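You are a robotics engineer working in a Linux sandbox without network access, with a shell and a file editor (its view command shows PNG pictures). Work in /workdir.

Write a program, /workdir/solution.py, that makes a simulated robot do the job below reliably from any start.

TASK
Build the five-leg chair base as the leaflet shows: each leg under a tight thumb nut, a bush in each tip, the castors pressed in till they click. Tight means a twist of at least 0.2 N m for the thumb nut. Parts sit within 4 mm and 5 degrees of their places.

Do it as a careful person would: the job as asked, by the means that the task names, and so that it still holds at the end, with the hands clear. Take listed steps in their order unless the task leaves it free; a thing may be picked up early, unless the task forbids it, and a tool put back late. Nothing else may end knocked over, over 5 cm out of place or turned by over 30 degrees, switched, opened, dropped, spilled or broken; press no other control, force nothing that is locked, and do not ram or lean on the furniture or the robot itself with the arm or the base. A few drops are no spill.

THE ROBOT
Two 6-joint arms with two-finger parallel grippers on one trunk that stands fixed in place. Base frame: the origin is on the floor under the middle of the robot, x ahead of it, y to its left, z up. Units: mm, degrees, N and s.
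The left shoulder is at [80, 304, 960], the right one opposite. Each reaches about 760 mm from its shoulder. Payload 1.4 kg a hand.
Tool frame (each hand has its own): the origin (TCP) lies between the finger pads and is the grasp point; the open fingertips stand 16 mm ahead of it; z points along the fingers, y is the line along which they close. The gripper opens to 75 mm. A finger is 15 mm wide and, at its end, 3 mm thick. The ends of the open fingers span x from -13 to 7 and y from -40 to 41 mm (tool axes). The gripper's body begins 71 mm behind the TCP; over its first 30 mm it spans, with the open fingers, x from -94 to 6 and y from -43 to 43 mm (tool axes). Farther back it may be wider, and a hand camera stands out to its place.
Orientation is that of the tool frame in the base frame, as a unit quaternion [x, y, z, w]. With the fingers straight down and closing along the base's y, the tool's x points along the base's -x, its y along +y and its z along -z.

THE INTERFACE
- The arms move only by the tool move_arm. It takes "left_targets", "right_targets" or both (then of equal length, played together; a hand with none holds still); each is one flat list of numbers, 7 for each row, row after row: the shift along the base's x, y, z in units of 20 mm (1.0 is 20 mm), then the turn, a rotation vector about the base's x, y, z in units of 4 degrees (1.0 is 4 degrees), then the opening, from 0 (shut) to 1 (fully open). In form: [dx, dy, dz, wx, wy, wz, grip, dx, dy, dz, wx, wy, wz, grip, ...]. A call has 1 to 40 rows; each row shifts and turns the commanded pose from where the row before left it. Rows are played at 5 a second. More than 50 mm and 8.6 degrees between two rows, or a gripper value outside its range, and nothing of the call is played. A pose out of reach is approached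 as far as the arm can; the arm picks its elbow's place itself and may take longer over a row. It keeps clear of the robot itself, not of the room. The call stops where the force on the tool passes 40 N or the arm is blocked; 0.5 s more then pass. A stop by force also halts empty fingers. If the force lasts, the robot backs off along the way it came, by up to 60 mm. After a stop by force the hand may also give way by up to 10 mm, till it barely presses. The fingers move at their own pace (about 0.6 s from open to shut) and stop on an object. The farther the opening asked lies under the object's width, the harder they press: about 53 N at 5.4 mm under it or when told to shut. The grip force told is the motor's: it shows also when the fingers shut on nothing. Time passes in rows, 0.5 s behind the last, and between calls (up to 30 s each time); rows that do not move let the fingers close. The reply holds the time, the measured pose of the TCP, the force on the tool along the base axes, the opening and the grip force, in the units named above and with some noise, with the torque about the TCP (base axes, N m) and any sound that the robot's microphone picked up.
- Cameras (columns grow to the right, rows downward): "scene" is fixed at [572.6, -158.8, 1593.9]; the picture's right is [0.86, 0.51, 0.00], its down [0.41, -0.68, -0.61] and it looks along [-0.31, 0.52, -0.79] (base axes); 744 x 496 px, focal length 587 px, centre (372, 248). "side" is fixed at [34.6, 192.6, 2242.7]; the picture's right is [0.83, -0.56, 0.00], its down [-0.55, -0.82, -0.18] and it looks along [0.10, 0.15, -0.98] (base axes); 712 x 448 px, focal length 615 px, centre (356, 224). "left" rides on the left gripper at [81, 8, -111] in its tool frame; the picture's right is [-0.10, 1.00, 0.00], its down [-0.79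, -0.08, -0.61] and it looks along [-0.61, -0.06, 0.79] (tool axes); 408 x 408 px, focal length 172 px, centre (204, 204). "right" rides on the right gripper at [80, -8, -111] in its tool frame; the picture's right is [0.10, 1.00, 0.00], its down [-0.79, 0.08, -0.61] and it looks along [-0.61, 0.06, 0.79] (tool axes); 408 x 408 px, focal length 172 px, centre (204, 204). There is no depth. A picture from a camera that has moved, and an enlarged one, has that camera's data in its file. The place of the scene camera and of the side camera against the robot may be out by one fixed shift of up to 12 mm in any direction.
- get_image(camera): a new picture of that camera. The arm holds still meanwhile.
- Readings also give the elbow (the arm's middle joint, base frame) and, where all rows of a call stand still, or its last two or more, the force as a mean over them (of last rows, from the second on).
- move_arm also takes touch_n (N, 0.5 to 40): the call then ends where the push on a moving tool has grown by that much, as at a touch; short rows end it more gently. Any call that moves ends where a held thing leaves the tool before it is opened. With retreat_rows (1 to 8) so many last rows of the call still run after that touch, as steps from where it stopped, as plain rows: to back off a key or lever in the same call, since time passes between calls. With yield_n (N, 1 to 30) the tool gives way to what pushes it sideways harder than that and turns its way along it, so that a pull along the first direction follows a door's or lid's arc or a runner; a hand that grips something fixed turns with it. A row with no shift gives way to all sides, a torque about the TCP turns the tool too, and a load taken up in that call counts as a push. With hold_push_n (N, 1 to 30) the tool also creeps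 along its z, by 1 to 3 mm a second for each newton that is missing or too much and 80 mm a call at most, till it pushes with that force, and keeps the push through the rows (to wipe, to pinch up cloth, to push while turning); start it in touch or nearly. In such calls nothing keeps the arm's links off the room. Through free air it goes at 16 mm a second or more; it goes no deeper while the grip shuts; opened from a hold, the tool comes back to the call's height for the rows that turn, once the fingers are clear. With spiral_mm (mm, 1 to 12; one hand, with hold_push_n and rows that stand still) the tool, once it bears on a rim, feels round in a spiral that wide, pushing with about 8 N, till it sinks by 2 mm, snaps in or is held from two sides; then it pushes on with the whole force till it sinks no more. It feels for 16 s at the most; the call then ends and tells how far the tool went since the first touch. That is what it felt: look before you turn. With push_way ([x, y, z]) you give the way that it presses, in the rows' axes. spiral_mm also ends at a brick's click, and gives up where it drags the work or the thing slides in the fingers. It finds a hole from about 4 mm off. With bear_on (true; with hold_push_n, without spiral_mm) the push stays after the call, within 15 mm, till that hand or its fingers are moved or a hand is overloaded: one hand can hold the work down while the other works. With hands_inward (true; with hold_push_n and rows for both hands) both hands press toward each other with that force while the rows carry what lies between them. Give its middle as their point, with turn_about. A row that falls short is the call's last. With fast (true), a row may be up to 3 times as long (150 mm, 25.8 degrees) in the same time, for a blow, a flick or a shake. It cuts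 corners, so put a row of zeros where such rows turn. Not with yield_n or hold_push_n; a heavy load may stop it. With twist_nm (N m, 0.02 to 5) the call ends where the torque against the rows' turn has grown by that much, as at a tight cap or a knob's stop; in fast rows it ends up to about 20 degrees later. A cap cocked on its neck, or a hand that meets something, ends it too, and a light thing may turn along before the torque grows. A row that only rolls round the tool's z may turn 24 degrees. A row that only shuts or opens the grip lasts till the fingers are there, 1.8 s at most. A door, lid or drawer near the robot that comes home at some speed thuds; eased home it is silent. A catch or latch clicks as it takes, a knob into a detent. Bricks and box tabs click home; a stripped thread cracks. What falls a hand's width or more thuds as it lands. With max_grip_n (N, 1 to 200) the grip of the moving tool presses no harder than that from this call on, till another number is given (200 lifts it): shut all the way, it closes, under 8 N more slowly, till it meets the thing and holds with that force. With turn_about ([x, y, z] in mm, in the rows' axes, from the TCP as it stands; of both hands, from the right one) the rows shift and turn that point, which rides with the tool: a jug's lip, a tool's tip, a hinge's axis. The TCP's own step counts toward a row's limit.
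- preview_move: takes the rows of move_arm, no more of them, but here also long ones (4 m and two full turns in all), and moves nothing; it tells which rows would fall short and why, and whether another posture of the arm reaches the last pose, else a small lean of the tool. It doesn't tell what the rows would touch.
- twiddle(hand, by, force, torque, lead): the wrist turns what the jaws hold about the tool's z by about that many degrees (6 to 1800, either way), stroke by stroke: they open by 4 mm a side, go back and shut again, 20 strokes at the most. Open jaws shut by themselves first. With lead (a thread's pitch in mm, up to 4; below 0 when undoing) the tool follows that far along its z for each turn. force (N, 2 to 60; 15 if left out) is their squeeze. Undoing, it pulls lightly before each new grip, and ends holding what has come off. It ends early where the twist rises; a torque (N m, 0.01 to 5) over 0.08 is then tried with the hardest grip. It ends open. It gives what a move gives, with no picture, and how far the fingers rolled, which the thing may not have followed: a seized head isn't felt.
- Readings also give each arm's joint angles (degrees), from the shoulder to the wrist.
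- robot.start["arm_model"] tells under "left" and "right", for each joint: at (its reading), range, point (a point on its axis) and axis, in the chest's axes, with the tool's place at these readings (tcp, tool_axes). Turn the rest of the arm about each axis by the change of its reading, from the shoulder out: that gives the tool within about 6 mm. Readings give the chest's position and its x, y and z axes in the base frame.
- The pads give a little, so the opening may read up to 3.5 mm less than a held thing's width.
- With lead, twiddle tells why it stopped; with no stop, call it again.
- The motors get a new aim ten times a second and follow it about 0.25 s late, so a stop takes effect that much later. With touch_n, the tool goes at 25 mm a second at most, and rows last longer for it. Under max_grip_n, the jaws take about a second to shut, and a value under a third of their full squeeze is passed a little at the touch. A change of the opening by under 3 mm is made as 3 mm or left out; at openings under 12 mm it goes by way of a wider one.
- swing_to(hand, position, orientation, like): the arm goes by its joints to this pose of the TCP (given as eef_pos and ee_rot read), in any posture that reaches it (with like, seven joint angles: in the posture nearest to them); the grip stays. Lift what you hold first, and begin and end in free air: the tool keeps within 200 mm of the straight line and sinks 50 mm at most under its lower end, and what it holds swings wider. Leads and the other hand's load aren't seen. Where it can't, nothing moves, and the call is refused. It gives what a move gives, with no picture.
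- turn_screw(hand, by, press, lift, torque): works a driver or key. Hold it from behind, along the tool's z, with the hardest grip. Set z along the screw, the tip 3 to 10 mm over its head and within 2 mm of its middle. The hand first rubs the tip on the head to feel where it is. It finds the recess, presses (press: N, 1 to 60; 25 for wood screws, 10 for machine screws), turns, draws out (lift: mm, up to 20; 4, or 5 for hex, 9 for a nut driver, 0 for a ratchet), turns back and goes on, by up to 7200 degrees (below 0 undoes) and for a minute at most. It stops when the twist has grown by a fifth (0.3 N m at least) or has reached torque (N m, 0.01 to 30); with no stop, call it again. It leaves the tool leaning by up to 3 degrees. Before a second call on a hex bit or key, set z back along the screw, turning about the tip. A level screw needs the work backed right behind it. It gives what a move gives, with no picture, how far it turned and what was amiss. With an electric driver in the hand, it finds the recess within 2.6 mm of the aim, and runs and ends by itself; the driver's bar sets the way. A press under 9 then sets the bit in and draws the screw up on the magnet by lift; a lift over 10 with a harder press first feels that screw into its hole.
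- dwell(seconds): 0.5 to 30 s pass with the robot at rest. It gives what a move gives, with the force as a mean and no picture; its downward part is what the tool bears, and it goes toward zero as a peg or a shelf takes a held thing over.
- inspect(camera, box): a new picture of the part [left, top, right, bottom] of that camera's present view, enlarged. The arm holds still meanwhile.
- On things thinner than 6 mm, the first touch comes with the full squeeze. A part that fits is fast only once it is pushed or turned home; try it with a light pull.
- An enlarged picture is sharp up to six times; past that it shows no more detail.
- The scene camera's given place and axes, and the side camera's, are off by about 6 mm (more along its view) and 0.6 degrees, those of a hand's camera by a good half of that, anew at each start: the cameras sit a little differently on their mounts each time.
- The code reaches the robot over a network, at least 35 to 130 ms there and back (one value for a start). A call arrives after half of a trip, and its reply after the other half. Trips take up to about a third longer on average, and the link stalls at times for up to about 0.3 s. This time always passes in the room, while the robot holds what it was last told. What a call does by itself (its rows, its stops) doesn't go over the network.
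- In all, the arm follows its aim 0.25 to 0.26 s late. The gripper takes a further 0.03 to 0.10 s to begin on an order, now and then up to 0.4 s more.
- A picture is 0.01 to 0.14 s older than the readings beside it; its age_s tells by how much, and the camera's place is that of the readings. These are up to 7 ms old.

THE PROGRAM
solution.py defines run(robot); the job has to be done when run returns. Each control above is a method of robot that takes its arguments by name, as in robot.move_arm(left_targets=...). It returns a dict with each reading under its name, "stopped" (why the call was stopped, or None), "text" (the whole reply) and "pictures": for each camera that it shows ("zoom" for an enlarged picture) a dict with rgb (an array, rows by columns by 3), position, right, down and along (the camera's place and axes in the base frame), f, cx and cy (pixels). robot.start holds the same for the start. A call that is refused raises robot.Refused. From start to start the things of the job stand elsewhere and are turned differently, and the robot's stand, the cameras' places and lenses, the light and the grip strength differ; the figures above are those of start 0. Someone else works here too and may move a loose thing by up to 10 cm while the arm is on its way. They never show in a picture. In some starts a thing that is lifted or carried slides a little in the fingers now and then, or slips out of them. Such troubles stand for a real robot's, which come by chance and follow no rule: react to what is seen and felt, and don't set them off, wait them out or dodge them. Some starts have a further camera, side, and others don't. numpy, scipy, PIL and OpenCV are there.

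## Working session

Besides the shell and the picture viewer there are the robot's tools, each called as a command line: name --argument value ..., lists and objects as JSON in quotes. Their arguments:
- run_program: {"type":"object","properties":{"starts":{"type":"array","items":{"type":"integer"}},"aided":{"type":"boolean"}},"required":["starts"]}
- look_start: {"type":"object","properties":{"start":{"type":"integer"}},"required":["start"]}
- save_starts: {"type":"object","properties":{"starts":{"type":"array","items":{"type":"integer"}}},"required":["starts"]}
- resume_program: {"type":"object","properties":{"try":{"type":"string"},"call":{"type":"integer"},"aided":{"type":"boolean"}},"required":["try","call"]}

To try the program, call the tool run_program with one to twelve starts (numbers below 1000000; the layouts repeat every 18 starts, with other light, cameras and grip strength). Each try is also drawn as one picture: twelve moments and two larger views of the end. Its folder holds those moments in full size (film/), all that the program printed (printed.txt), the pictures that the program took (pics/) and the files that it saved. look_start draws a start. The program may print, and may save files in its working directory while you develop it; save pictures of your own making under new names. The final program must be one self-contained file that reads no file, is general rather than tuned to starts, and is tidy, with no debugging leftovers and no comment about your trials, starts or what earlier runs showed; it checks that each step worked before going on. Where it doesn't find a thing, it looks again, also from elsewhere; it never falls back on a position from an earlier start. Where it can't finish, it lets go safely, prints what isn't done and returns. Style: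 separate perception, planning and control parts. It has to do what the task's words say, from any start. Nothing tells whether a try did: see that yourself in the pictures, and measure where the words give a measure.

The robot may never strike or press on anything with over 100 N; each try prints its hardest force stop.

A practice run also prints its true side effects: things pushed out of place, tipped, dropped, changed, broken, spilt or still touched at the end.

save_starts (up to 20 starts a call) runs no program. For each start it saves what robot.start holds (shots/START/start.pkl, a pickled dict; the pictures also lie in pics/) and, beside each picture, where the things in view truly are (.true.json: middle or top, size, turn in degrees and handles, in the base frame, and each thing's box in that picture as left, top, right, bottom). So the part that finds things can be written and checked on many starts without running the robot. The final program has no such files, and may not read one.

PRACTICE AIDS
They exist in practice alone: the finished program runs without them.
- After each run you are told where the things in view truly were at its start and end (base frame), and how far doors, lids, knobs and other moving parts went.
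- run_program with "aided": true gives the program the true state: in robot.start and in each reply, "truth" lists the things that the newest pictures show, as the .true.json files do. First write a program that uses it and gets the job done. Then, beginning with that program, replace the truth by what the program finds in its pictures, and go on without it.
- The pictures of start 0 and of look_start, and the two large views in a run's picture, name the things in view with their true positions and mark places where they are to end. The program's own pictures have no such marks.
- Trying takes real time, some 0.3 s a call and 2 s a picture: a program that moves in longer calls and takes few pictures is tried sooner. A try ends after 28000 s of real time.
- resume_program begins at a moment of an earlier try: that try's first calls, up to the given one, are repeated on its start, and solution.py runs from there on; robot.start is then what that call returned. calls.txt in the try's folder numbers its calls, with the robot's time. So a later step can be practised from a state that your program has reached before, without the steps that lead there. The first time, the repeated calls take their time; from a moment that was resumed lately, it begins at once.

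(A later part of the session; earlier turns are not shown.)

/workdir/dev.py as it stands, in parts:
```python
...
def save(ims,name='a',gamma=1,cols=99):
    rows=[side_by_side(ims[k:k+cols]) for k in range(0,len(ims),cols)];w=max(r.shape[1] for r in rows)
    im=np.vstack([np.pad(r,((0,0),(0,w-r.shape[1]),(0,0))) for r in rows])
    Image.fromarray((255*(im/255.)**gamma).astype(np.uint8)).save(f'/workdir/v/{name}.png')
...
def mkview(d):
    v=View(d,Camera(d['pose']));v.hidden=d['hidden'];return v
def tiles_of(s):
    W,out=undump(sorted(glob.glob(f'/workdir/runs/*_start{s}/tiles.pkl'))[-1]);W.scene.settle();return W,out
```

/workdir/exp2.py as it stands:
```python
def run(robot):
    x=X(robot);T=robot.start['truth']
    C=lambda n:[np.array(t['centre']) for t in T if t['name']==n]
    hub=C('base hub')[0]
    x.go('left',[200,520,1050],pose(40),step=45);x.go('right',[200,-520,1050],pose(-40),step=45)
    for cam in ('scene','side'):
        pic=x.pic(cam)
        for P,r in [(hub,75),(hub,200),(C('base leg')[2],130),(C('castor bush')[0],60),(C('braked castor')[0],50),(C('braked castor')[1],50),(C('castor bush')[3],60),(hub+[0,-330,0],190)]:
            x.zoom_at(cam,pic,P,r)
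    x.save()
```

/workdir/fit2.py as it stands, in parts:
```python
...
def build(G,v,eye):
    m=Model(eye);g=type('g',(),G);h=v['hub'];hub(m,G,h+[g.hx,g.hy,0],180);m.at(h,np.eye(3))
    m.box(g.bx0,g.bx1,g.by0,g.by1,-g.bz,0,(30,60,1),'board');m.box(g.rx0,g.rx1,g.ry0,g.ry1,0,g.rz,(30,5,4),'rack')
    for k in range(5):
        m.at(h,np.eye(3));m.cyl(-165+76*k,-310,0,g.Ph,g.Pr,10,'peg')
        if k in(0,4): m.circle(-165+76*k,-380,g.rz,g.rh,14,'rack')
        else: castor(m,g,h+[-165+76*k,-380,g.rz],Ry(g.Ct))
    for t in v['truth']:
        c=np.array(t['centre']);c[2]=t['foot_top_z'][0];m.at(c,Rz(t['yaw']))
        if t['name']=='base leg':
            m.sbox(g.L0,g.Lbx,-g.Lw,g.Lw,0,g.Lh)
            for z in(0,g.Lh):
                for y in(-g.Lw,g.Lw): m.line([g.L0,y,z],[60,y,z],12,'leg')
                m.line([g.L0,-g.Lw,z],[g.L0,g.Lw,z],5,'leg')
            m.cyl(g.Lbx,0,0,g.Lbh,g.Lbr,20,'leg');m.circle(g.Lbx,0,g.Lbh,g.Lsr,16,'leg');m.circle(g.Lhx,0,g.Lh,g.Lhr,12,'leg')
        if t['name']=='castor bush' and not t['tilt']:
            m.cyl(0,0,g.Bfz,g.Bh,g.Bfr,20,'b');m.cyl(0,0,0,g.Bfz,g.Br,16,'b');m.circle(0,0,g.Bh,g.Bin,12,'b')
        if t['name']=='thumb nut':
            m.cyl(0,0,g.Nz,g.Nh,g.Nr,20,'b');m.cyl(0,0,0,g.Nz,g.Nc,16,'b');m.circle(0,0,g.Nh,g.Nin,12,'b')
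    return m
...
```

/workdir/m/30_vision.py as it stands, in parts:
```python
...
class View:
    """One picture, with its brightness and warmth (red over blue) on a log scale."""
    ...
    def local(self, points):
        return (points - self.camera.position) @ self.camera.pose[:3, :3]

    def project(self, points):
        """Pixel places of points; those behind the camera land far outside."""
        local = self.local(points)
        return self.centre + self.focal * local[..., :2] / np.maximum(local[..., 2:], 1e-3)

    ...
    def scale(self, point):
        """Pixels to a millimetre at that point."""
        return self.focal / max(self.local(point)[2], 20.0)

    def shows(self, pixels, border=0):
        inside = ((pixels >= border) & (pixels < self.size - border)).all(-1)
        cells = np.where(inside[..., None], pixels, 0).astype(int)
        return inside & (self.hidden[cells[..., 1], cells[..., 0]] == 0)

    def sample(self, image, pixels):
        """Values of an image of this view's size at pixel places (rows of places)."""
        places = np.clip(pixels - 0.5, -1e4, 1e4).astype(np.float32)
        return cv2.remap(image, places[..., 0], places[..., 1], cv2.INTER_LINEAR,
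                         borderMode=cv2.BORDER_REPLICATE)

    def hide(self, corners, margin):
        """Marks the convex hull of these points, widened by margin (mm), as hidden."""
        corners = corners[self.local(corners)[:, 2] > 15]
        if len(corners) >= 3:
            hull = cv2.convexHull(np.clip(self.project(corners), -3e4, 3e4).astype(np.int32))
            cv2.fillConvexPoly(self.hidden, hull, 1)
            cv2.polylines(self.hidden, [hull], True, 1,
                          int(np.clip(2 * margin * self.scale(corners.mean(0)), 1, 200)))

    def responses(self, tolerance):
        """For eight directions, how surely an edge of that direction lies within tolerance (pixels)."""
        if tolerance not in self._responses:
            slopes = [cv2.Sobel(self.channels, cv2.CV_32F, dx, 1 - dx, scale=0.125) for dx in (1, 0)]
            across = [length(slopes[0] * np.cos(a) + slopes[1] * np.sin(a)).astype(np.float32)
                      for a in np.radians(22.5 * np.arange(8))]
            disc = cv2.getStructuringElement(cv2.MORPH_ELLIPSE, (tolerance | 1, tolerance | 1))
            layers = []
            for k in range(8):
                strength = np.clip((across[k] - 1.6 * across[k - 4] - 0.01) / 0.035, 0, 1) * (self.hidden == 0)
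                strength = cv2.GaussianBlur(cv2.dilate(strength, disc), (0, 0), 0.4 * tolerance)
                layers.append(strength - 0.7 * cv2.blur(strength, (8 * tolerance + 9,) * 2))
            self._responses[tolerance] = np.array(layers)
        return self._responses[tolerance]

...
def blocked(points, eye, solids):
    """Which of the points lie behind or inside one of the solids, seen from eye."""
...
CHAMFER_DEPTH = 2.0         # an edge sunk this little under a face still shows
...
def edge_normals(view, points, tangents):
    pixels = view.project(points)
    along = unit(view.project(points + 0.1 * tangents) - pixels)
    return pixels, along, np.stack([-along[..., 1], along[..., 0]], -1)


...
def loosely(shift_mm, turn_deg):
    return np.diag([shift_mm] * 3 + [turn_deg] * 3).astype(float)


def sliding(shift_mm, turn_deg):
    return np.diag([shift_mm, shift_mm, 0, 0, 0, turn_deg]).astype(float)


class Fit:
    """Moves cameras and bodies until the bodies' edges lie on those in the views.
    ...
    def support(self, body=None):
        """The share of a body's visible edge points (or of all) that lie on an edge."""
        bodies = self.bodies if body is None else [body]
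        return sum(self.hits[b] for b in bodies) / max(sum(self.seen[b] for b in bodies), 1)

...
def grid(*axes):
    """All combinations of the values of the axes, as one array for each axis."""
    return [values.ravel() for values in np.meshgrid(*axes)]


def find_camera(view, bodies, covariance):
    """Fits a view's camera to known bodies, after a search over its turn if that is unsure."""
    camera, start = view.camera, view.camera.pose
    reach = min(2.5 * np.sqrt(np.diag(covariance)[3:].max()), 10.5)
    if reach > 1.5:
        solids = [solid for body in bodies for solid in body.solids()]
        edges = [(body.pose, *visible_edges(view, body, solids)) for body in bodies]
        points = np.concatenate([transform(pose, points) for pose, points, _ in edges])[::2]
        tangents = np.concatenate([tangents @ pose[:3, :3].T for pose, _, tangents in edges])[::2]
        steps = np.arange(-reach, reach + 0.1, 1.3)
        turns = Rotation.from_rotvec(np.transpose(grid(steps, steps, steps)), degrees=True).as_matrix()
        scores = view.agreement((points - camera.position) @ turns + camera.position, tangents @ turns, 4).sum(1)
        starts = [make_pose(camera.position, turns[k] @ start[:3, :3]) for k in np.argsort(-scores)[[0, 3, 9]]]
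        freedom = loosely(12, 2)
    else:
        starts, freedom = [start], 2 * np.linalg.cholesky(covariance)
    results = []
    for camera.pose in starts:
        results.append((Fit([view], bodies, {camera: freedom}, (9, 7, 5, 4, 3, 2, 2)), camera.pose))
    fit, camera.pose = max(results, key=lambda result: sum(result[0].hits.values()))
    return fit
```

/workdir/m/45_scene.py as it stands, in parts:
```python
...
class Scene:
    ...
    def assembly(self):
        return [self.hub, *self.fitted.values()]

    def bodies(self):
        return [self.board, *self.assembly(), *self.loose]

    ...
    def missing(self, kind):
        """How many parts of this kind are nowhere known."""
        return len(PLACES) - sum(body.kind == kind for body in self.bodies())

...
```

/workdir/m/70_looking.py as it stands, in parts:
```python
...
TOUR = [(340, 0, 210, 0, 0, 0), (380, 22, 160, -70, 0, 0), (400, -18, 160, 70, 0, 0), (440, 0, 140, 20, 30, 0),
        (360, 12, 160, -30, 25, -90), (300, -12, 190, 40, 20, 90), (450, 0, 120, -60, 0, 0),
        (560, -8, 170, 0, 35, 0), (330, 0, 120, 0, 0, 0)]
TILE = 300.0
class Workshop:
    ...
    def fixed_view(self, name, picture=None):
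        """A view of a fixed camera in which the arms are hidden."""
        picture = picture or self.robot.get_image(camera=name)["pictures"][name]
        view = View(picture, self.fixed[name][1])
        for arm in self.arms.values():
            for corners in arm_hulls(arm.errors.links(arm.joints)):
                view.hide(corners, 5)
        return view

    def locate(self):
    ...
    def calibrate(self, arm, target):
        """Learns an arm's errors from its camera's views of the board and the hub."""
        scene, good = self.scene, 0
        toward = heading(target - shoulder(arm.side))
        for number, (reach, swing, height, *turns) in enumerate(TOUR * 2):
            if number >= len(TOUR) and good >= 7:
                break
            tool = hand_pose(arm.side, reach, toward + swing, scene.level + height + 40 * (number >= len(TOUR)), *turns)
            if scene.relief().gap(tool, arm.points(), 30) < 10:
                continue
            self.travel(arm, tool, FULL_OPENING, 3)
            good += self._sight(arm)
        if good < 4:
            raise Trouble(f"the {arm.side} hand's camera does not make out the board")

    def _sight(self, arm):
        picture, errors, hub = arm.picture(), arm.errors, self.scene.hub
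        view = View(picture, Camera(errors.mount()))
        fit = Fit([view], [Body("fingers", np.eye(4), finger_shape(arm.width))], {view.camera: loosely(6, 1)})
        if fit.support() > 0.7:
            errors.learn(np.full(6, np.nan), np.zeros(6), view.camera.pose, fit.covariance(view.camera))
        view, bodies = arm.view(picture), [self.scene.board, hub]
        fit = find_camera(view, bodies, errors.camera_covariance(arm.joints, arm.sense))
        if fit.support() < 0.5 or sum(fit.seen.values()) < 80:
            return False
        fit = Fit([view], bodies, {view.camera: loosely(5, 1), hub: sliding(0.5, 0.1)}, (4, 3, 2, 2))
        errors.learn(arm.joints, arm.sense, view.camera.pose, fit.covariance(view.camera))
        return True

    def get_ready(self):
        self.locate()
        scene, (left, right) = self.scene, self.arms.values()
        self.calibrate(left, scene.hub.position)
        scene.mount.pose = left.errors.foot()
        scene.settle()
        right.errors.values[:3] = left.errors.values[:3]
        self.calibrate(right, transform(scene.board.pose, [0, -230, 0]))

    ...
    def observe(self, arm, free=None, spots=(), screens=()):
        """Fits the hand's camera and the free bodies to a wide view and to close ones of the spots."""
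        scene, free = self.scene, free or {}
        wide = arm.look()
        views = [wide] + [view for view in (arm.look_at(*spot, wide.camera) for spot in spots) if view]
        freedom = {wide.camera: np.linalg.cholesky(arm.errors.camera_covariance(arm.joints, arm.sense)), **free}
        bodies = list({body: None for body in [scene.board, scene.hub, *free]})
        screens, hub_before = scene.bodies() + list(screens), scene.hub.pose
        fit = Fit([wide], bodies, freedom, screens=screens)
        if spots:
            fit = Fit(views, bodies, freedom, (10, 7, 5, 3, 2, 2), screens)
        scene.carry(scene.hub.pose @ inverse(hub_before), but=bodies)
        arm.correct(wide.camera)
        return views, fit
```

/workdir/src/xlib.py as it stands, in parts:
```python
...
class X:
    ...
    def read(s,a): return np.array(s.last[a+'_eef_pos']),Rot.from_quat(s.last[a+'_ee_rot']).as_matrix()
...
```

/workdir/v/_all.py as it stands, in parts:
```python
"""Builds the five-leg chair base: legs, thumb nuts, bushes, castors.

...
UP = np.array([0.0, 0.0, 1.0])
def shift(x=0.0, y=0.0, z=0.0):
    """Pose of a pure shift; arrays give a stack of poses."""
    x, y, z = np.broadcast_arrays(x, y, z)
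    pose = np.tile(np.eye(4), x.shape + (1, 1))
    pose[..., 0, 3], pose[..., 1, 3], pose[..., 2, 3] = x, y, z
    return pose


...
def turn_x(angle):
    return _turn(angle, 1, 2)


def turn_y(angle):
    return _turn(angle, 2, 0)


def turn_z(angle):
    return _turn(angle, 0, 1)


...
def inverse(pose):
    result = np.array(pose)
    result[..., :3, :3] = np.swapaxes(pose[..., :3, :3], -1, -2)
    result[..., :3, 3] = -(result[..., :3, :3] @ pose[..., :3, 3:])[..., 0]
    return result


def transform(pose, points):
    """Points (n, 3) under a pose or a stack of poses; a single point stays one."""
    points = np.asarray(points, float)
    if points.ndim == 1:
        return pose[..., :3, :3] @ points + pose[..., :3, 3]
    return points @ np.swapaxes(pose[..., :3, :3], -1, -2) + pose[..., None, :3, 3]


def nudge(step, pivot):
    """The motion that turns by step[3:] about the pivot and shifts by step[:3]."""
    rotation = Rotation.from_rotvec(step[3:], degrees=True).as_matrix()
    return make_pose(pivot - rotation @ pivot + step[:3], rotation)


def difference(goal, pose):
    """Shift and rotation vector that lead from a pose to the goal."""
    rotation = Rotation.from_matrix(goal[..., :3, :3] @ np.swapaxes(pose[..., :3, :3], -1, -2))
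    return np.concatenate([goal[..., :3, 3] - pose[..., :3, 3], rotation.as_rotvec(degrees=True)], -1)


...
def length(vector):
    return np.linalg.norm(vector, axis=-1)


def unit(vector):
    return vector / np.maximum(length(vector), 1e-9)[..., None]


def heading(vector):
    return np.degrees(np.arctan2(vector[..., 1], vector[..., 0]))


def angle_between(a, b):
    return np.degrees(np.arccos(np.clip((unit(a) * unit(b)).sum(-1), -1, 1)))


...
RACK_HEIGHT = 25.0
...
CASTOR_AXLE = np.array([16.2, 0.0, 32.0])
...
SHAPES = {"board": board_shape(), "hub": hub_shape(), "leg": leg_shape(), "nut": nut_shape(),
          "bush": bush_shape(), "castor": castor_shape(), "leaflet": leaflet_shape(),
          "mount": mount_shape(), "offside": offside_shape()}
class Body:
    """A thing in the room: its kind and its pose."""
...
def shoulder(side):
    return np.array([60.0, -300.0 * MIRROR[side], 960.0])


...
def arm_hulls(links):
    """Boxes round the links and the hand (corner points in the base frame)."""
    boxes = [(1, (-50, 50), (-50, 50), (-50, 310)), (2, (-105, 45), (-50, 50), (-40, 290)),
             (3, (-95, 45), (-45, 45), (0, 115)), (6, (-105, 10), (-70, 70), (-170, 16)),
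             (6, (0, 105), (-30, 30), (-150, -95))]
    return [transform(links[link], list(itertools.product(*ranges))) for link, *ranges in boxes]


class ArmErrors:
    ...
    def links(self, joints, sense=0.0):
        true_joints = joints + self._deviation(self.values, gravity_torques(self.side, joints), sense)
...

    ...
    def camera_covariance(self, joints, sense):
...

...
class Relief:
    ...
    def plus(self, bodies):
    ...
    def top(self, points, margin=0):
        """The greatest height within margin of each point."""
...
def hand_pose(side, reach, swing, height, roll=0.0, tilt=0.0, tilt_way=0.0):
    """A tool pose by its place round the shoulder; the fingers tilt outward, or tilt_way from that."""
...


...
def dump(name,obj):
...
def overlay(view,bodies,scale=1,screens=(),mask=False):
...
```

View /workdir/v/a.png

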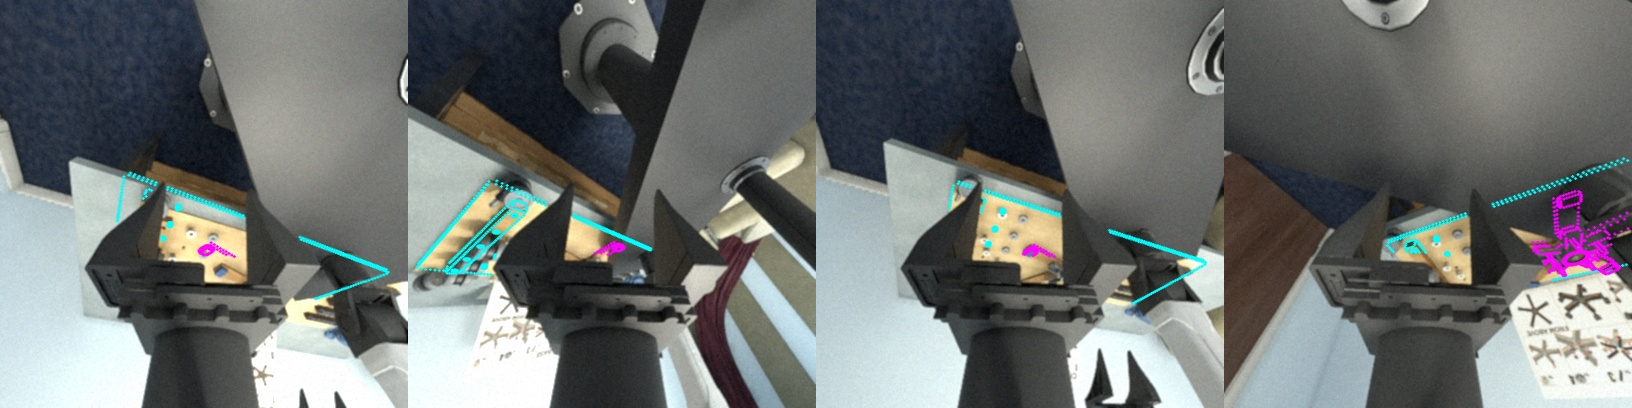

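View /workdir/v/b.png

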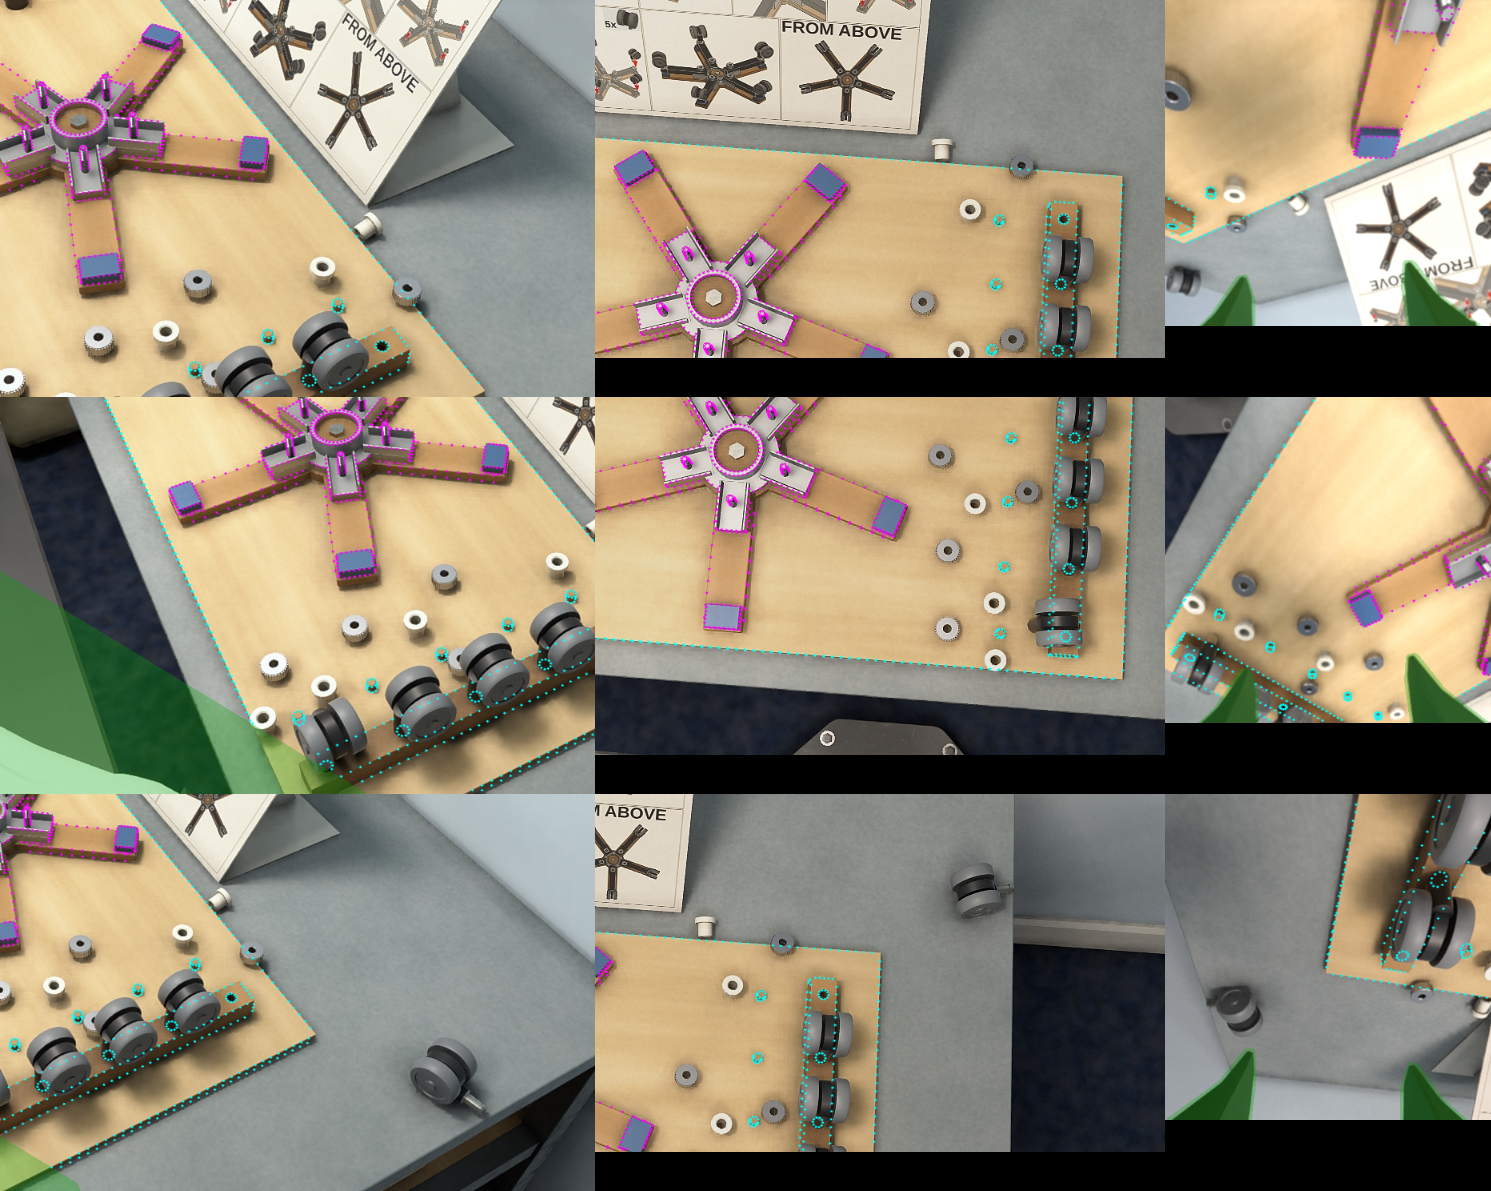

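```bash
cd /workdir; python - <<'E'
def sub(f,a,b,n=1):
    s=open(f).read();assert a in s,(f,a);open(f,'w').write(s.replace(a,b,n))
f='m/30_vision.py'
sub(f,'''    def hide(self, corners, margin):
        """Marks the convex hull of these points, widened by margin (mm), as hidden."""
        corners = corners[self.local(corners)[:, 2] > 15]
        if len(corners) >= 3:
            hull = cv2.convexHull(np.clip(self.project(corners), -3e4, 3e4).astype(np.int32))
            cv2.fillConvexPoly(self.hidden, hull, 1)
            cv2.polylines(self.hidden, [hull], True, 1,
                          int(np.clip(2 * margin * self.scale(corners.mean(0)), 1, 200)))
''','''    def cover(self, mask, corners, margin):
        """Marks in a mask the convex hull of these points, widened by margin (mm)."""
        corners = corners[self.local(corners)[:, 2] > 15]
        if len(corners) >= 3:
            hull = cv2.convexHull(np.clip(self.project(corners), -3e4, 3e4).astype(np.int32))
            cv2.fillConvexPoly(mask, hull, 1)
            cv2.polylines(mask, [hull], True, 1, int(np.clip(2 * margin * self.scale(corners.mean(0)), 1, 200)))

    def hide(self, corners, margin):
        self.cover(self.hidden, corners, margin)

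    def slopes(self):
        return [cv2.Sobel(self.channels, cv2.CV_32F, dx, 1 - dx, scale=0.125) for dx in (1, 0)]
''')
sub(f,'''            slopes = [cv2.Sobel(self.channels, cv2.CV_32F, dx, 1 - dx, scale=0.125) for dx in (1, 0)]
            across''','''            slopes = self.slopes()
            across''')
sub(f,'''def find_camera(view, bodies, covariance):''','''def find_camera(view, bodies, covariance, screens=()):''')
sub(f,"solids = [solid for body in bodies for solid in body.solids()]\n        edges","solids = [solid for body in [*bodies, *screens] for solid in body.solids()]\n        edges")
sub(f,"(9, 7, 5, 4, 3, 2, 2)), camera.pose))","(9, 7, 5, 4, 3, 2, 2), screens), camera.pose))")
f='m/70_looking.py'
sub(f,'''        toward = heading(target - shoulder(arm.side))
        for number, (reach, swing, height, *turns) in enumerate(TOUR * 2):
            if number >= len(TOUR) and good >= 7:
                break
            tool = hand_pose(arm.side, reach, toward + swing, scene.level + height + 40 * (number >= len(TOUR)), *turns)
''','''        away = target - shoulder(arm.side)
        for number, (reach, swing, height, *turns) in enumerate(TOUR * 2):
            again = number >= len(TOUR)
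            if again and good >= 7:
                break
            lean = np.clip((length(away[:2]) - 450) / 8, 0, 25) * (reach < 500)
            tool = hand_pose(arm.side, reach + 5 * lean, heading(away) + swing, scene.level + height + 40 * again, *turns)
            tool = nudge(np.r_[0, 0, 0, lean * unit(np.cross(away, UP))], tool[:3, 3]) @ tool
''')
sub(f,'''        view, bodies = arm.view(picture), [self.scene.board, hub]
        fit = find_camera(view, bodies, errors.camera_covariance(arm.joints, arm.sense))
''','''        view, bodies, screens = arm.view(picture), [self.scene.board, hub], [self.scene.mount]
        self.hide_arms(view, but=arm)
        fit = find_camera(view, bodies, errors.camera_covariance(arm.joints, arm.sense), screens)
''')
sub(f,"sliding(0.5, 0.1)}, (4, 3, 2, 2))","sliding(0.5, 0.1)}, (4, 3, 2, 2), screens)")
sub(f,'''        view = View(picture, self.fixed[name][1])
        for arm in self.arms.values():
            for corners in arm_hulls(arm.errors.links(arm.joints)):
                view.hide(corners, 5)
        return view
''','''        return self.hide_arms(View(picture, self.fixed[name][1]))

    def hide_arms(self, view, but=None):
        for arm in self.arms.values():
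            for corners in arm_hulls(arm.errors.links(arm.joints)) * (arm is not but):
                view.hide(corners, 5)
        return view
''')
sub(f,"[0, -230, 0]","[-60, -290, 0]")
sub(f,"scene.bodies() + list(screens)","[scene.mount, *scene.bodies(), *screens]")
E
cat > m/40_parts.py <<'E'


# =============================================================================
# Perception: finding and telling apart the loose parts
# =============================================================================

ORDER = ("leg", "nut", "bush", "castor")
ROUND = ("nut", "bush")
MIDDLES = {"leg": np.array([0, 0, 11.0]), "nut": np.array([0, 0, 10.5]), "bush": np.array([0, 0, 18.9]),
           "castor": CASTOR_AXLE}
# The ways in which a part can lie, as a turn and the height of its middle; the handiest comes first.
RESTS = {kind: np.array([shift(z=height) @ turn @ shift(*-MIDDLES[kind]) for turn, height in ways])
         for kind, ways in {
             "leg": [(turn_x(0), 11), (turn_x(90), 13.2), (turn_x(180), 11), (turn_x(270), 13.2)],
             "nut": [(turn_x(0), 10.5), (turn_y(90), 12.8), (turn_x(180), 5.1)],
             "bush": [(turn_x(0), 18.9), (turn_y(77.6), 12.3), (turn_x(180), 2.6)],
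             "castor": [(turn_y(51), 25), (turn_y(-85), 25), (turn_x(90), 24.3), (turn_x(-90), 24.3)]}.items()}
IN_RACK = shift(-CASTOR_AXLE[0], 0, RACK_HEIGHT - 1)


def middle(part):
    return transform(part.pose, MIDDLES[part.kind])


def spun(kind, rest, step):
    """A resting pose turned to all headings, unless that makes no difference."""
    return turn_z(np.arange(0, 1 if kind in ROUND and abs(rest[2, 2]) > 0.99 else 360, step)) @ rest


def rate_poses(views, shape, poses, offsets, tolerance):
    """How well a shape's edges agree with the views, for each pose shifted by each offset."""
    scores = np.zeros((len(poses), len(offsets)))
    place = transform(poses, shape.points[::16]).mean((0, 1))
    every = 1 + (len(poses) > 20)
    for view in views:
        if not view.shows(view.project(place)):
            continue
        eyes = transform(inverse(poses), view.camera.position)
        points, tangents = shape.edges(eyes)
        owners, edges = np.indices(points.shape[:2])[:, :, ::every].reshape(2, -1)
        points = points[owners, edges]
        shown = ~blocked(points + CHAMFER_DEPTH * unit(eyes[owners] - points), eyes[owners], shape.solids)
        owners, points, tangents = owners[shown], points[shown], tangents[edges[shown]]
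        pixels, _, normals = edge_normals(view, transform(poses[owners], points[:, None])[:, 0],
                                          (poses[owners, :3, :3] @ tangents[..., None])[..., 0])
        responses = view.responses(int(np.clip(round(tolerance * view.scale(place)), 3, 15)))
        rows, columns = responses.shape[1:]
        layers = np.round(heading(normals) / 22.5).astype(int) % 8
        cells = layers * rows * columns + np.floor(pixels).astype(int) @ [1, columns]
        steps = np.round(view.project(place + offsets) - view.project(place)).astype(int) @ [1, columns]
        values = responses.take(cells[:, None] + steps, mode="clip") - np.float32(0.15)
        values[~view.shows(pixels)] = 0
        scores += every * np.add.reduceat(values, np.searchsorted(owners, np.arange(len(poses))))
    return scores


def fit_part(views, kind, pose, freedom, screens):
    """A part fitted from a first guess, with the fit; its merit is what it explains less what it lacks."""
    part = Body(kind, pose)
    reach = np.clip(3 * max(view.scale(part.position) for view in views), 4, 10)
    fit = Fit(views, [part], {part: freedom}, (reach, 0.7 * reach, 0.5 * reach, 2, 2), screens)
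    fit.merit = fit.hits[part] - 0.4 * fit.seen[part]
    return part, fit


def guesses(views, kind, place, reach):
    """For each way in which a part can lie round this place on the floor, its best rating and pose."""
    step = max(reach / 7, 1.5)
    x, y = grid(*[np.arange(-reach, reach + 0.1, step)] * 2)
    offsets = np.c_[x, y, 0 * x]
    for rest in list(RESTS[kind]) + [IN_RACK] * (kind == "castor"):
        poses = spun(kind, rest, 4 if kind == "leg" else 15)
        poses = shift(*place) @ poses
        scores = rate_poses(views, SHAPES[kind], poses, offsets, max(3.0, step))
        pose, offset = np.unravel_index(scores.argmax(), scores.shape)
        yield scores.max(), kind, shift(*offsets[offset]) @ poses[pose]


def leg_guesses(views, place):
    """The same for a leg that has one of its ends at the place."""
    x, y = grid(*[np.arange(-15, 15.1, 3)] * 2)
    offsets = np.c_[x, y, 0 * x]
    for rest in RESTS["leg"]:
        poses = shift(*place) @ np.concatenate([spun("leg", shift(end) @ rest, 4) for end in (-69, 69)])
        scores = rate_poses(views, SHAPES["leg"], poses, offsets, 3.5)
        pose, offset = np.unravel_index(scores.argmax(), scores.shape)
        yield scores.max(), "leg", shift(*offsets[offset]) @ poses[pose]


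def best_guess(views, rated, screens, count=4):
    """Fits the best rated guesses, as lying flat and as leaning, and returns the best part with its fit."""
    flat = [fit_part(views, kind, pose, sliding(4, 0 if kind in ROUND and abs(pose[2, 2]) > 0.99 else 8), screens)
            for _, kind, pose in sorted(rated, key=lambda guess: -guess[0])[:count]]
    flat.sort(key=lambda result: -result[1].merit)
    leaning = [fit_part(views, part.kind, part.pose, loosely(4, 8), screens) for part, _ in flat[:2]]
    for _, fit in leaning:
        fit.merit -= 0.08 * sum(fit.seen.values())
    return max(flat + leaning, key=lambda result: result[1].merit)


def solid_corners(solid):
    pose, half, is_round = solid
    angles = np.radians(np.arange(15, 360, 30) if is_round else np.arange(45, 360, 90))
    ring = np.c_[np.cos(angles), np.sin(angles)] * (1.03 if is_round else np.sqrt(2))
    return transform(pose, np.array([(x, y, z) for x, y in ring for z in (-1, 1)]) * half)


def stir(views, places, solids):
    """How much the views show at each place of edges that run all ways and are not those of the solids."""
    total, count = np.zeros(len(places)), np.zeros(len(places))
    for view in views:
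        covered = view.hidden.copy()
        for solid in solids:
            view.cover(covered, solid_corners(solid), 3)
        across, down = view.slopes()
        products = [(a * b).sum(2) for a, b in ((across, across), (across, down), (down, down))]
        power = products[0] + products[2] + 1e-9
        weight = np.clip((np.sqrt(power) - 0.02) / 0.04, 0, 1) * (covered == 0) / power
        xx, xy, yy = (cv2.GaussianBlur(product * weight, (0, 0), 8 * view.scale(places.mean(0)))
                      for product in products)
        pixels = view.project(places)
        clear = view.shows(pixels) & (view.sample(covered, pixels[None])[0] == 0)
        total += clear * np.sqrt(np.maximum(view.sample((xx + yy) / 2 - np.hypot((xx - yy) / 2, xy), pixels[None])[0], 0))
        count += clear
    return total / (count + 0.3)


def find_parts(views, scene, centre, half, on_hub=False):
    """Adds to the scene the missing parts that the views show in a square round the centre."""
    x, y = grid(*[np.arange(-half, half + 0.1, 3.0)] * 2)
    places = transform(shift(*centre) @ turn_z(heading(scene.board.pose[:3, 0])), np.c_[x, y, 0 * x])
    floor = scene.ground.plus(scene.assembly() * on_hub)
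    places[:, 2] = floor.top(places)
    untried = places[:, 2] < scene.level + (70 if on_hub else RACK_HEIGHT + 1)
    if not on_hub:
        places[:, 2] = np.minimum(places[:, 2], scene.level)
    signs = None
    for _ in range(25):
        kinds = [kind for kind in ORDER if scene.missing(kind) > 0]
        if signs is None:
            known = [scene.mount, scene.leaflet, *scene.loose] + scene.assembly() * (not on_hub)
            solids = scene.board.solids()[1:] + [solid for body in known for solid in body.solids()]
            signs = stir(views, places + 14 * UP, solids)
        best = (signs * untried).argmax()
        if not kinds or signs[best] * untried[best] < 0.12:
            return
        place = places[best]
        rated = [guess for kind in kinds for guess in (
            leg_guesses(views, place) if kind == "leg" else guesses(views, kind, place, 14 if kind in ROUND else 32))]
        part, fit = best_guess(views, rated, scene.bodies())
        untried &= length(places - place) > 16
        if fit.support() > 0.5 and fit.merit > 12:
            scene.loose.append(part)
            signs = None
E
sed -i '/^ORDER = /d' m/45_scene.py
cat > t7.py <<'E'
from dev import *
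import dev,time
KN={'base leg':'leg','thumb nut':'nut','castor bush':'bush','braked castor':'castor'}
def describe(p): return '%s %s t%.0f'%(p.kind,middle(p).round(),angle_between(p.pose[:3,2],UP))
_bg=dev.best_guess;V_=os.environ.get('V')
def bg(views,rated,screens,count=4):
    p,f=_bg(views,rated,screens,count);p.f=(f.support(),f.merit);bg.n+=1
    if V_: print('   ',describe(p),'%.2f %.0f'%p.f,[(k,int(s)) for s,k,_ in sorted(rated,key=lambda g:-g[0])[:4]])
    return p,f
dev.best_guess=bg
ims=[]
for s in map(int,sys.argv[2:]):
    W,T=tiles_of(s);S=W.scene;S.loose=[];t=time.time();bg.n=0
    for c,V in T:
        if os.environ.get('NOSIDE') and len(V)==3: V=[V[0],V[2]]
        find_parts([mkview(d) for d in V],S,c,TILE/2)
    print(s,'%.0fs'%(time.time()-t),bg.n,'tries; missing',[S.missing(k) for k in ORDER],'weakest',['%s %.2f %.0f'%(describe(p),*p.f) for p in sorted(S.loose,key=lambda p:p.f[0])[:3]],flush=True)
    S.surveyed=True;dump(f'v/world{s}.pkl',W)
    X,Y=np.meshgrid(np.arange(360,-260,-1.),np.arange(470,-600,-1.),indexing='ij');G=transform(S.board.pose,np.dstack([X,Y,0*X+8]));im=np.zeros(X.shape+(3,),np.uint8);best=np.full(X.shape,1e9)
    for c,V in T:
        v=mkview(V[1 if len(V)==3 else 0]);u=v.project(G);d=np.where((u>0).all(-1)&(u<v.size).all(-1),length(G-c),1e9);m=d<best;best[m]=d[m];im[m]=v.sample(overlay(v,S.loose),u)[m]
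    cv2.putText(im,str(s),(5,25),0,1,(255,0,0),2);ims.append(im)
save(ims,sys.argv[1],cols=2)
E
export OMP_NUM_THREADS=1; V=1 python t7.py a 1
```

```text
    bush [642. -87. 766.] t0 0.87 110 [('bush', 136), ('bush', 96), ('nut', 78), ('leg', 73)]
    bush [726. -51. 751.] t78 0.70 72 [('bush', 96), ('nut', 66), ('bush', 61), ('nut', 60)]
    nut [532. -40. 758.] t0 0.86 81 [('nut', 106), ('nut', 103), ('bush', 87), ('bush', 82)]
    nut [ 702. -143.  744.] t180 0.49 20 [('bush', 85), ('bush', 62), ('nut', 61), ('nut', 58)]
    nut [ 701. -143.  758.] t0 0.77 76 [('nut', 89), ('nut', 84), ('bush', 66), ('bush', 60)]
    bush [640. -98. 760.] t78 0.39 -2 [('bush', 51), ('nut', 43), ('leg', 42), ('bush', 41)]
    bush [726. -51. 751.] t78 0.64 51 [('bush', 76), ('nut', 60), ('bush', 55), ('nut', 49)]
    nut [531. -48. 760.] t90 0.47 14 [('bush', 49), ('bush', 42), ('nut', 41), ('nut', 39)]
    leg [716.  36. 752.] t90 0.27 -34 [('leg', 36), ('leg', 32), ('leg', 32), ('castor', 28)]
    bush [714. -65. 757.] t84 0.43 -13 [('leg', 36), ('leg', 33), ('nut', 31), ('bush', 31)]
    bush [671.  66. 758.] t73 0.63 10 [('leg', 41), ('castor', 40), ('bush', 37), ('castor', 36)]
    bush [726. -52. 751.] t78 0.62 44 [('bush', 74), ('nut', 59), ('bush', 59), ('nut', 50)]
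    nut [749. -17. 749.] t91 0.52 11 [('leg', 40), ('leg', 36), ('nut', 33), ('leg', 31)]
    bush [642. -86. 766.] t0 0.86 109 [('bush', 112), ('bush', 95), ('nut', 78), ('leg', 75)]
    nut [479. -85. 762.] t13 0.55 13 [('nut', 98), ('nut', 79), ('leg', 78), ('nut', 58)]
    nut [ 368. -115.  758.] t0 0.42 4 [('leg', 84), ('nut', 75), ('nut', 73), ('nut', 49)]
    nut [422. -57. 758.] t0 0.89 95 [('nut', 135), ('nut', 124), ('leg', 89), ('nut', 62)]
    leg [303. -43. 761.] t90 0.46 14 [('leg', 119), ('leg', 84), ('nut', 76), ('leg', 73)]
    nut [334. -62. 758.] t0 0.85 89 [('nut', 126), ('nut', 119), ('leg', 87), ('nut', 61)]
    leg [303. -51. 761.] t90 0.44 11 [('leg', 79), ('leg', 54), ('leg', 53), ('leg', 52)]
    leg [304. -47. 749.] t86 0.50 4 [('leg', 113), ('leg', 73), ('leg', 72), ('leg', 71)]
    leg [ 563. -171.  762.] t172 0.42 -11 [('leg', 70), ('leg', 45), ('leg', 37), ('leg', 34)]
    leg [ 436. -130.  758.] t0 0.30 -39 [('leg', 81), ('castor', 42), ('leg', 39), ('castor', 35)]
    leg [ 436. -130.  758.] t0 0.30 -40 [('leg', 86), ('leg', 45), ('castor', 26), ('castor', 22)]
    leg [ 436. -130.  758.] t0 0.30 -42 [('leg', 80), ('leg', 39), ('leg', 22), ('leg', 18)]
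    leg [305. -47. 745.] t86 0.58 20 [('leg', 74), ('leg', 58), ('leg', 57), ('leg', 56)]
    castor [ 505. -158.  803.] t0 0.34 -19 [('leg', 49), ('leg', 25), ('leg', 21), ('castor', 20)]
    leg [263. 123. 752.] t90 0.49 20 [('leg', 50), ('leg', 46), ('leg', 44), ('leg', 37)]
    leg [ 335. -182.  761.] t90 0.32 -17 [('leg', 85), ('leg', 43), ('leg', 25), ('leg', 23)]
    leg [242.  43. 752.] t85 0.47 -2 [('leg', 39), ('leg', 38), ('leg', 37), ('leg', 33)]
    leg [ 302. -147.  758.] t0 0.30 -28 [('leg', 69), ('castor', 46), ('castor', 44), ('castor', 36)]
    leg [ 566. -145.  761.] t90 0.34 -16 [('leg', 82), ('leg', 44), ('leg', 27), ('castor', 24)]
    leg [241.  86. 747.] t92 0.60 27 [('leg', 44), ('leg', 43), ('leg', 36), ('leg', 32)]
    leg [241.  21. 746.] t92 0.59 22 [('leg', 44), ('leg', 43), ('leg', 33), ('leg', 32)]
    castor [ 345. -167.  803.] t4 0.50 6 [('leg', 63), ('castor', 44), ('castor', 43), ('castor', 43)]
    leg [ 437. -129.  758.] t0 0.27 -52 [('leg', 57), ('leg', 34), ('leg', 14), ('leg', 13)]
    leg [ 529. -142.  758.] t180 0.31 -18 [('leg', 55), ('leg', 34), ('leg', 25), ('leg', 18)]
    leg [ 422. -152.  761.] t90 0.24 -49 [('leg', 44), ('leg', 19), ('castor', 17), ('leg', 16)]
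    leg [300. -93. 749.] t0 0.36 -9 [('leg', 30), ('leg', 29), ('leg', 25), ('leg', 24)]
    castor [ 783. -367.  763.] t85 0.50 41 [('castor', 168), ('castor', 152), ('castor', 60), ('castor', 58)]
    castor [ 781. -380.  763.] t85 0.30 -43 [('castor', 49), ('castor', 46), ('castor', 29), ('castor', 26)]
    castor [ 783. -367.  763.] t51 0.52 53 [('castor', 170), ('castor', 154), ('castor', 65), ('castor', 60)]
    leg [ 616. -247.  752.] t90 0.16 -55 [('leg', 28), ('leg', 25), ('leg', 23), ('leg', 20)]
    castor [ 581. -192.  803.] t4 0.85 149 [('castor', 149), ('castor', 66), ('castor', 60), ('leg', 55)]
    castor [ 505. -192.  803.] t0 0.76 106 [('castor', 79), ('castor', 48), ('castor', 47), ('castor', 45)]
    leg [ 615. -251.  761.] t90 0.20 -65 [('leg', 16), ('leg', 15), ('leg', 10), ('leg', 5)]
    leg [ 622. -190.  752.] t90 0.31 -12 [('leg', 24), ('leg', 20), ('leg', 15), ('leg', 14)]
    leg [590. -82. 761.] t90 0.28 -32 [('leg', 52), ('leg', 28), ('leg', 20), ('leg', 15)]
    leg [ 622. -188.  758.] t180 0.23 -29 [('leg', 16), ('leg', 15), ('leg', 11), ('leg', 11)]
    castor [ 785. -380.  763.] t51 0.25 -38 [('castor', 47), ('castor', 41), ('castor', 29), ('castor', 26)]
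    leg [ 577. -193.  758.] t0 0.53 9 [('leg', 34), ('leg', 33), ('leg', 32), ('castor', 31)]
    castor [ 582. -192.  803.] t4 0.85 147 [('castor', 143), ('castor', 72), ('castor', 68), ('castor', 68)]
    castor [ 581. -192.  803.] t0 0.80 148 [('castor', 114), ('castor', 67), ('castor', 67), ('castor', 60)]
    leg [ 746. -496.  749.] t180 0.21 -36 [('leg', 4), ('leg', 1), ('leg', 0), ('leg', -1)]
    leg [ 770. -451.  752.] t90 0.25 -31 [('leg', 10), ('leg', 9), ('leg', -2), ('leg', -3)]
    leg [ 615. -252.  742.] t82 0.41 -15 [('leg', 19), ('leg', 17), ('leg', 17), ('leg', 6)]
    leg [ 578. -201.  758.] t180 0.42 2 [('leg', 48), ('leg', 32), ('leg', 26), ('leg', 24)]
    leg [ 883. -418.  752.] t90 0.19 -47 [('leg', 0), ('leg', 0), ('leg', -1), ('leg', -2)]
    leg [714. -67. 749.] t180 0.23 -31 [('leg', 49), ('leg', 30), ('leg', 16), ('leg', 13)]
    leg [ 618. -224.  758.] t180 0.14 -52 [('leg', 10), ('leg', 5), ('leg', 4), ('leg', 3)]
    leg [ 568. -198.  761.] t90 0.38 -3 [('leg', 31), ('leg', 29), ('leg', 26), ('leg', 24)]
    leg [ 620. -188.  758.] t180 0.24 -30 [('leg', 20), ('leg', 14), ('leg', 10), ('leg', 9)]
    leg [ 435. -130.  758.] t0 0.31 -34 [('leg', 92), ('leg', 56), ('leg', 34), ('leg', 30)]
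    leg [ 422. -163.  761.] t90 0.30 -24 [('leg', 64), ('leg', 31), ('leg', 31), ('leg', 30)]
    leg [ 436. -131.  758.] t0 0.31 -35 [('leg', 85), ('leg', 48), ('leg', 31), ('leg', 29)]
    leg [ 562. -171.  761.] t90 0.41 2 [('leg', 77), ('leg', 51), ('leg', 29), ('leg', 27)]
    leg [ 412. -110.  758.] t0 0.29 -47 [('leg', 68), ('leg', 30), ('leg', 27), ('leg', 22)]
    leg [ 407. -189.  757.] t177 0.57 7 [('leg', 61), ('leg', 33), ('leg', 30), ('leg', 28)]
    leg [ 562. -168.  758.] t180 0.41 2 [('leg', 79), ('leg', 51), ('leg', 32), ('leg', 30)]
    leg [ 413. -119.  758.] t0 0.27 -54 [('leg', 69), ('leg', 25), ('leg', 19), ('leg', 17)]
    leg [ 435. -130.  758.] t0 0.30 -37 [('leg', 88), ('leg', 52), ('leg', 43), ('leg', 38)]
    leg [ 303. -180.  761.] t90 0.41 2 [('leg', 44), ('leg', 39), ('leg', 36), ('leg', 34)]
    leg [ 293. -118.  761.] t90 0.31 -21 [('leg', 84), ('leg', 37), ('leg', 33), ('leg', 31)]
    leg [ 563. -168.  758.] t180 0.41 1 [('leg', 72), ('leg', 49), ('leg', 38), ('leg', 36)]
    leg [ 424. -169.  761.] t90 0.27 -35 [('leg', 42), ('leg', 17), ('leg', 16), ('leg', 14)]
    leg [ 264. -330.  752.] t90 0.59 20 [('leg', 31), ('leg', 29), ('leg', 24), ('leg', 21)]
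    leg [ 426. -160.  761.] t90 0.27 -32 [('leg', 80), ('leg', 48), ('leg', 32), ('leg', 32)]
    leg [ 410. -186.  761.] t90 0.31 -15 [('leg', 71), ('leg', 31), ('leg', 20), ('leg', 17)]
    leg [ 377. -122.  758.] t180 0.32 -20 [('leg', 56), ('leg', 36), ('leg', 25), ('leg', 24)]
    leg [ 424. -189.  761.] t90 0.28 -21 [('leg', 64), ('leg', 36), ('leg', 32), ('leg', 28)]
    leg [ 410. -105.  758.] t0 0.29 -47 [('leg', 77), ('leg', 30), ('leg', 26), ('leg', 25)]
    leg [ 549. -202.  758.] t180 0.38 -3 [('leg', 59), ('leg', 41), ('leg', 41), ('leg', 39)]
    leg [303. -78. 761.] t90 0.44 8 [('leg', 41), ('leg', 34), ('leg', 32), ('leg', 30)]
    leg [ 459. -202.  761.] t90 0.30 -20 [('leg', 60), ('leg', 28), ('leg', 20), ('leg', 17)]
    leg [ 533. -197.  761.] t90 0.28 -18 [('leg', 57), ('leg', 27), ('leg', 24), ('leg', 23)]
    leg [ 242. -120.  749.] t87 0.55 6 [('leg', 23), ('leg', 20), ('leg', 20), ('leg', 16)]
    leg [ 552. -168.  758.] t172 0.47 -2 [('leg', 53), ('leg', 30), ('leg', 25), ('leg', 25)]
    leg [608. 533. 758.] t0 0.82 175 [('leg', 222), ('leg', 178), ('leg', 136), ('leg', 133)]
1 49s 88 tries; missing [0, 0, 0, 0] weakest ['castor [ 783. -367.  763.] t51 0.52 53', 'nut [479. -85. 762.] t13 0.55 13', 'leg [305. -47. 745.] t86 0.58 20']
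```

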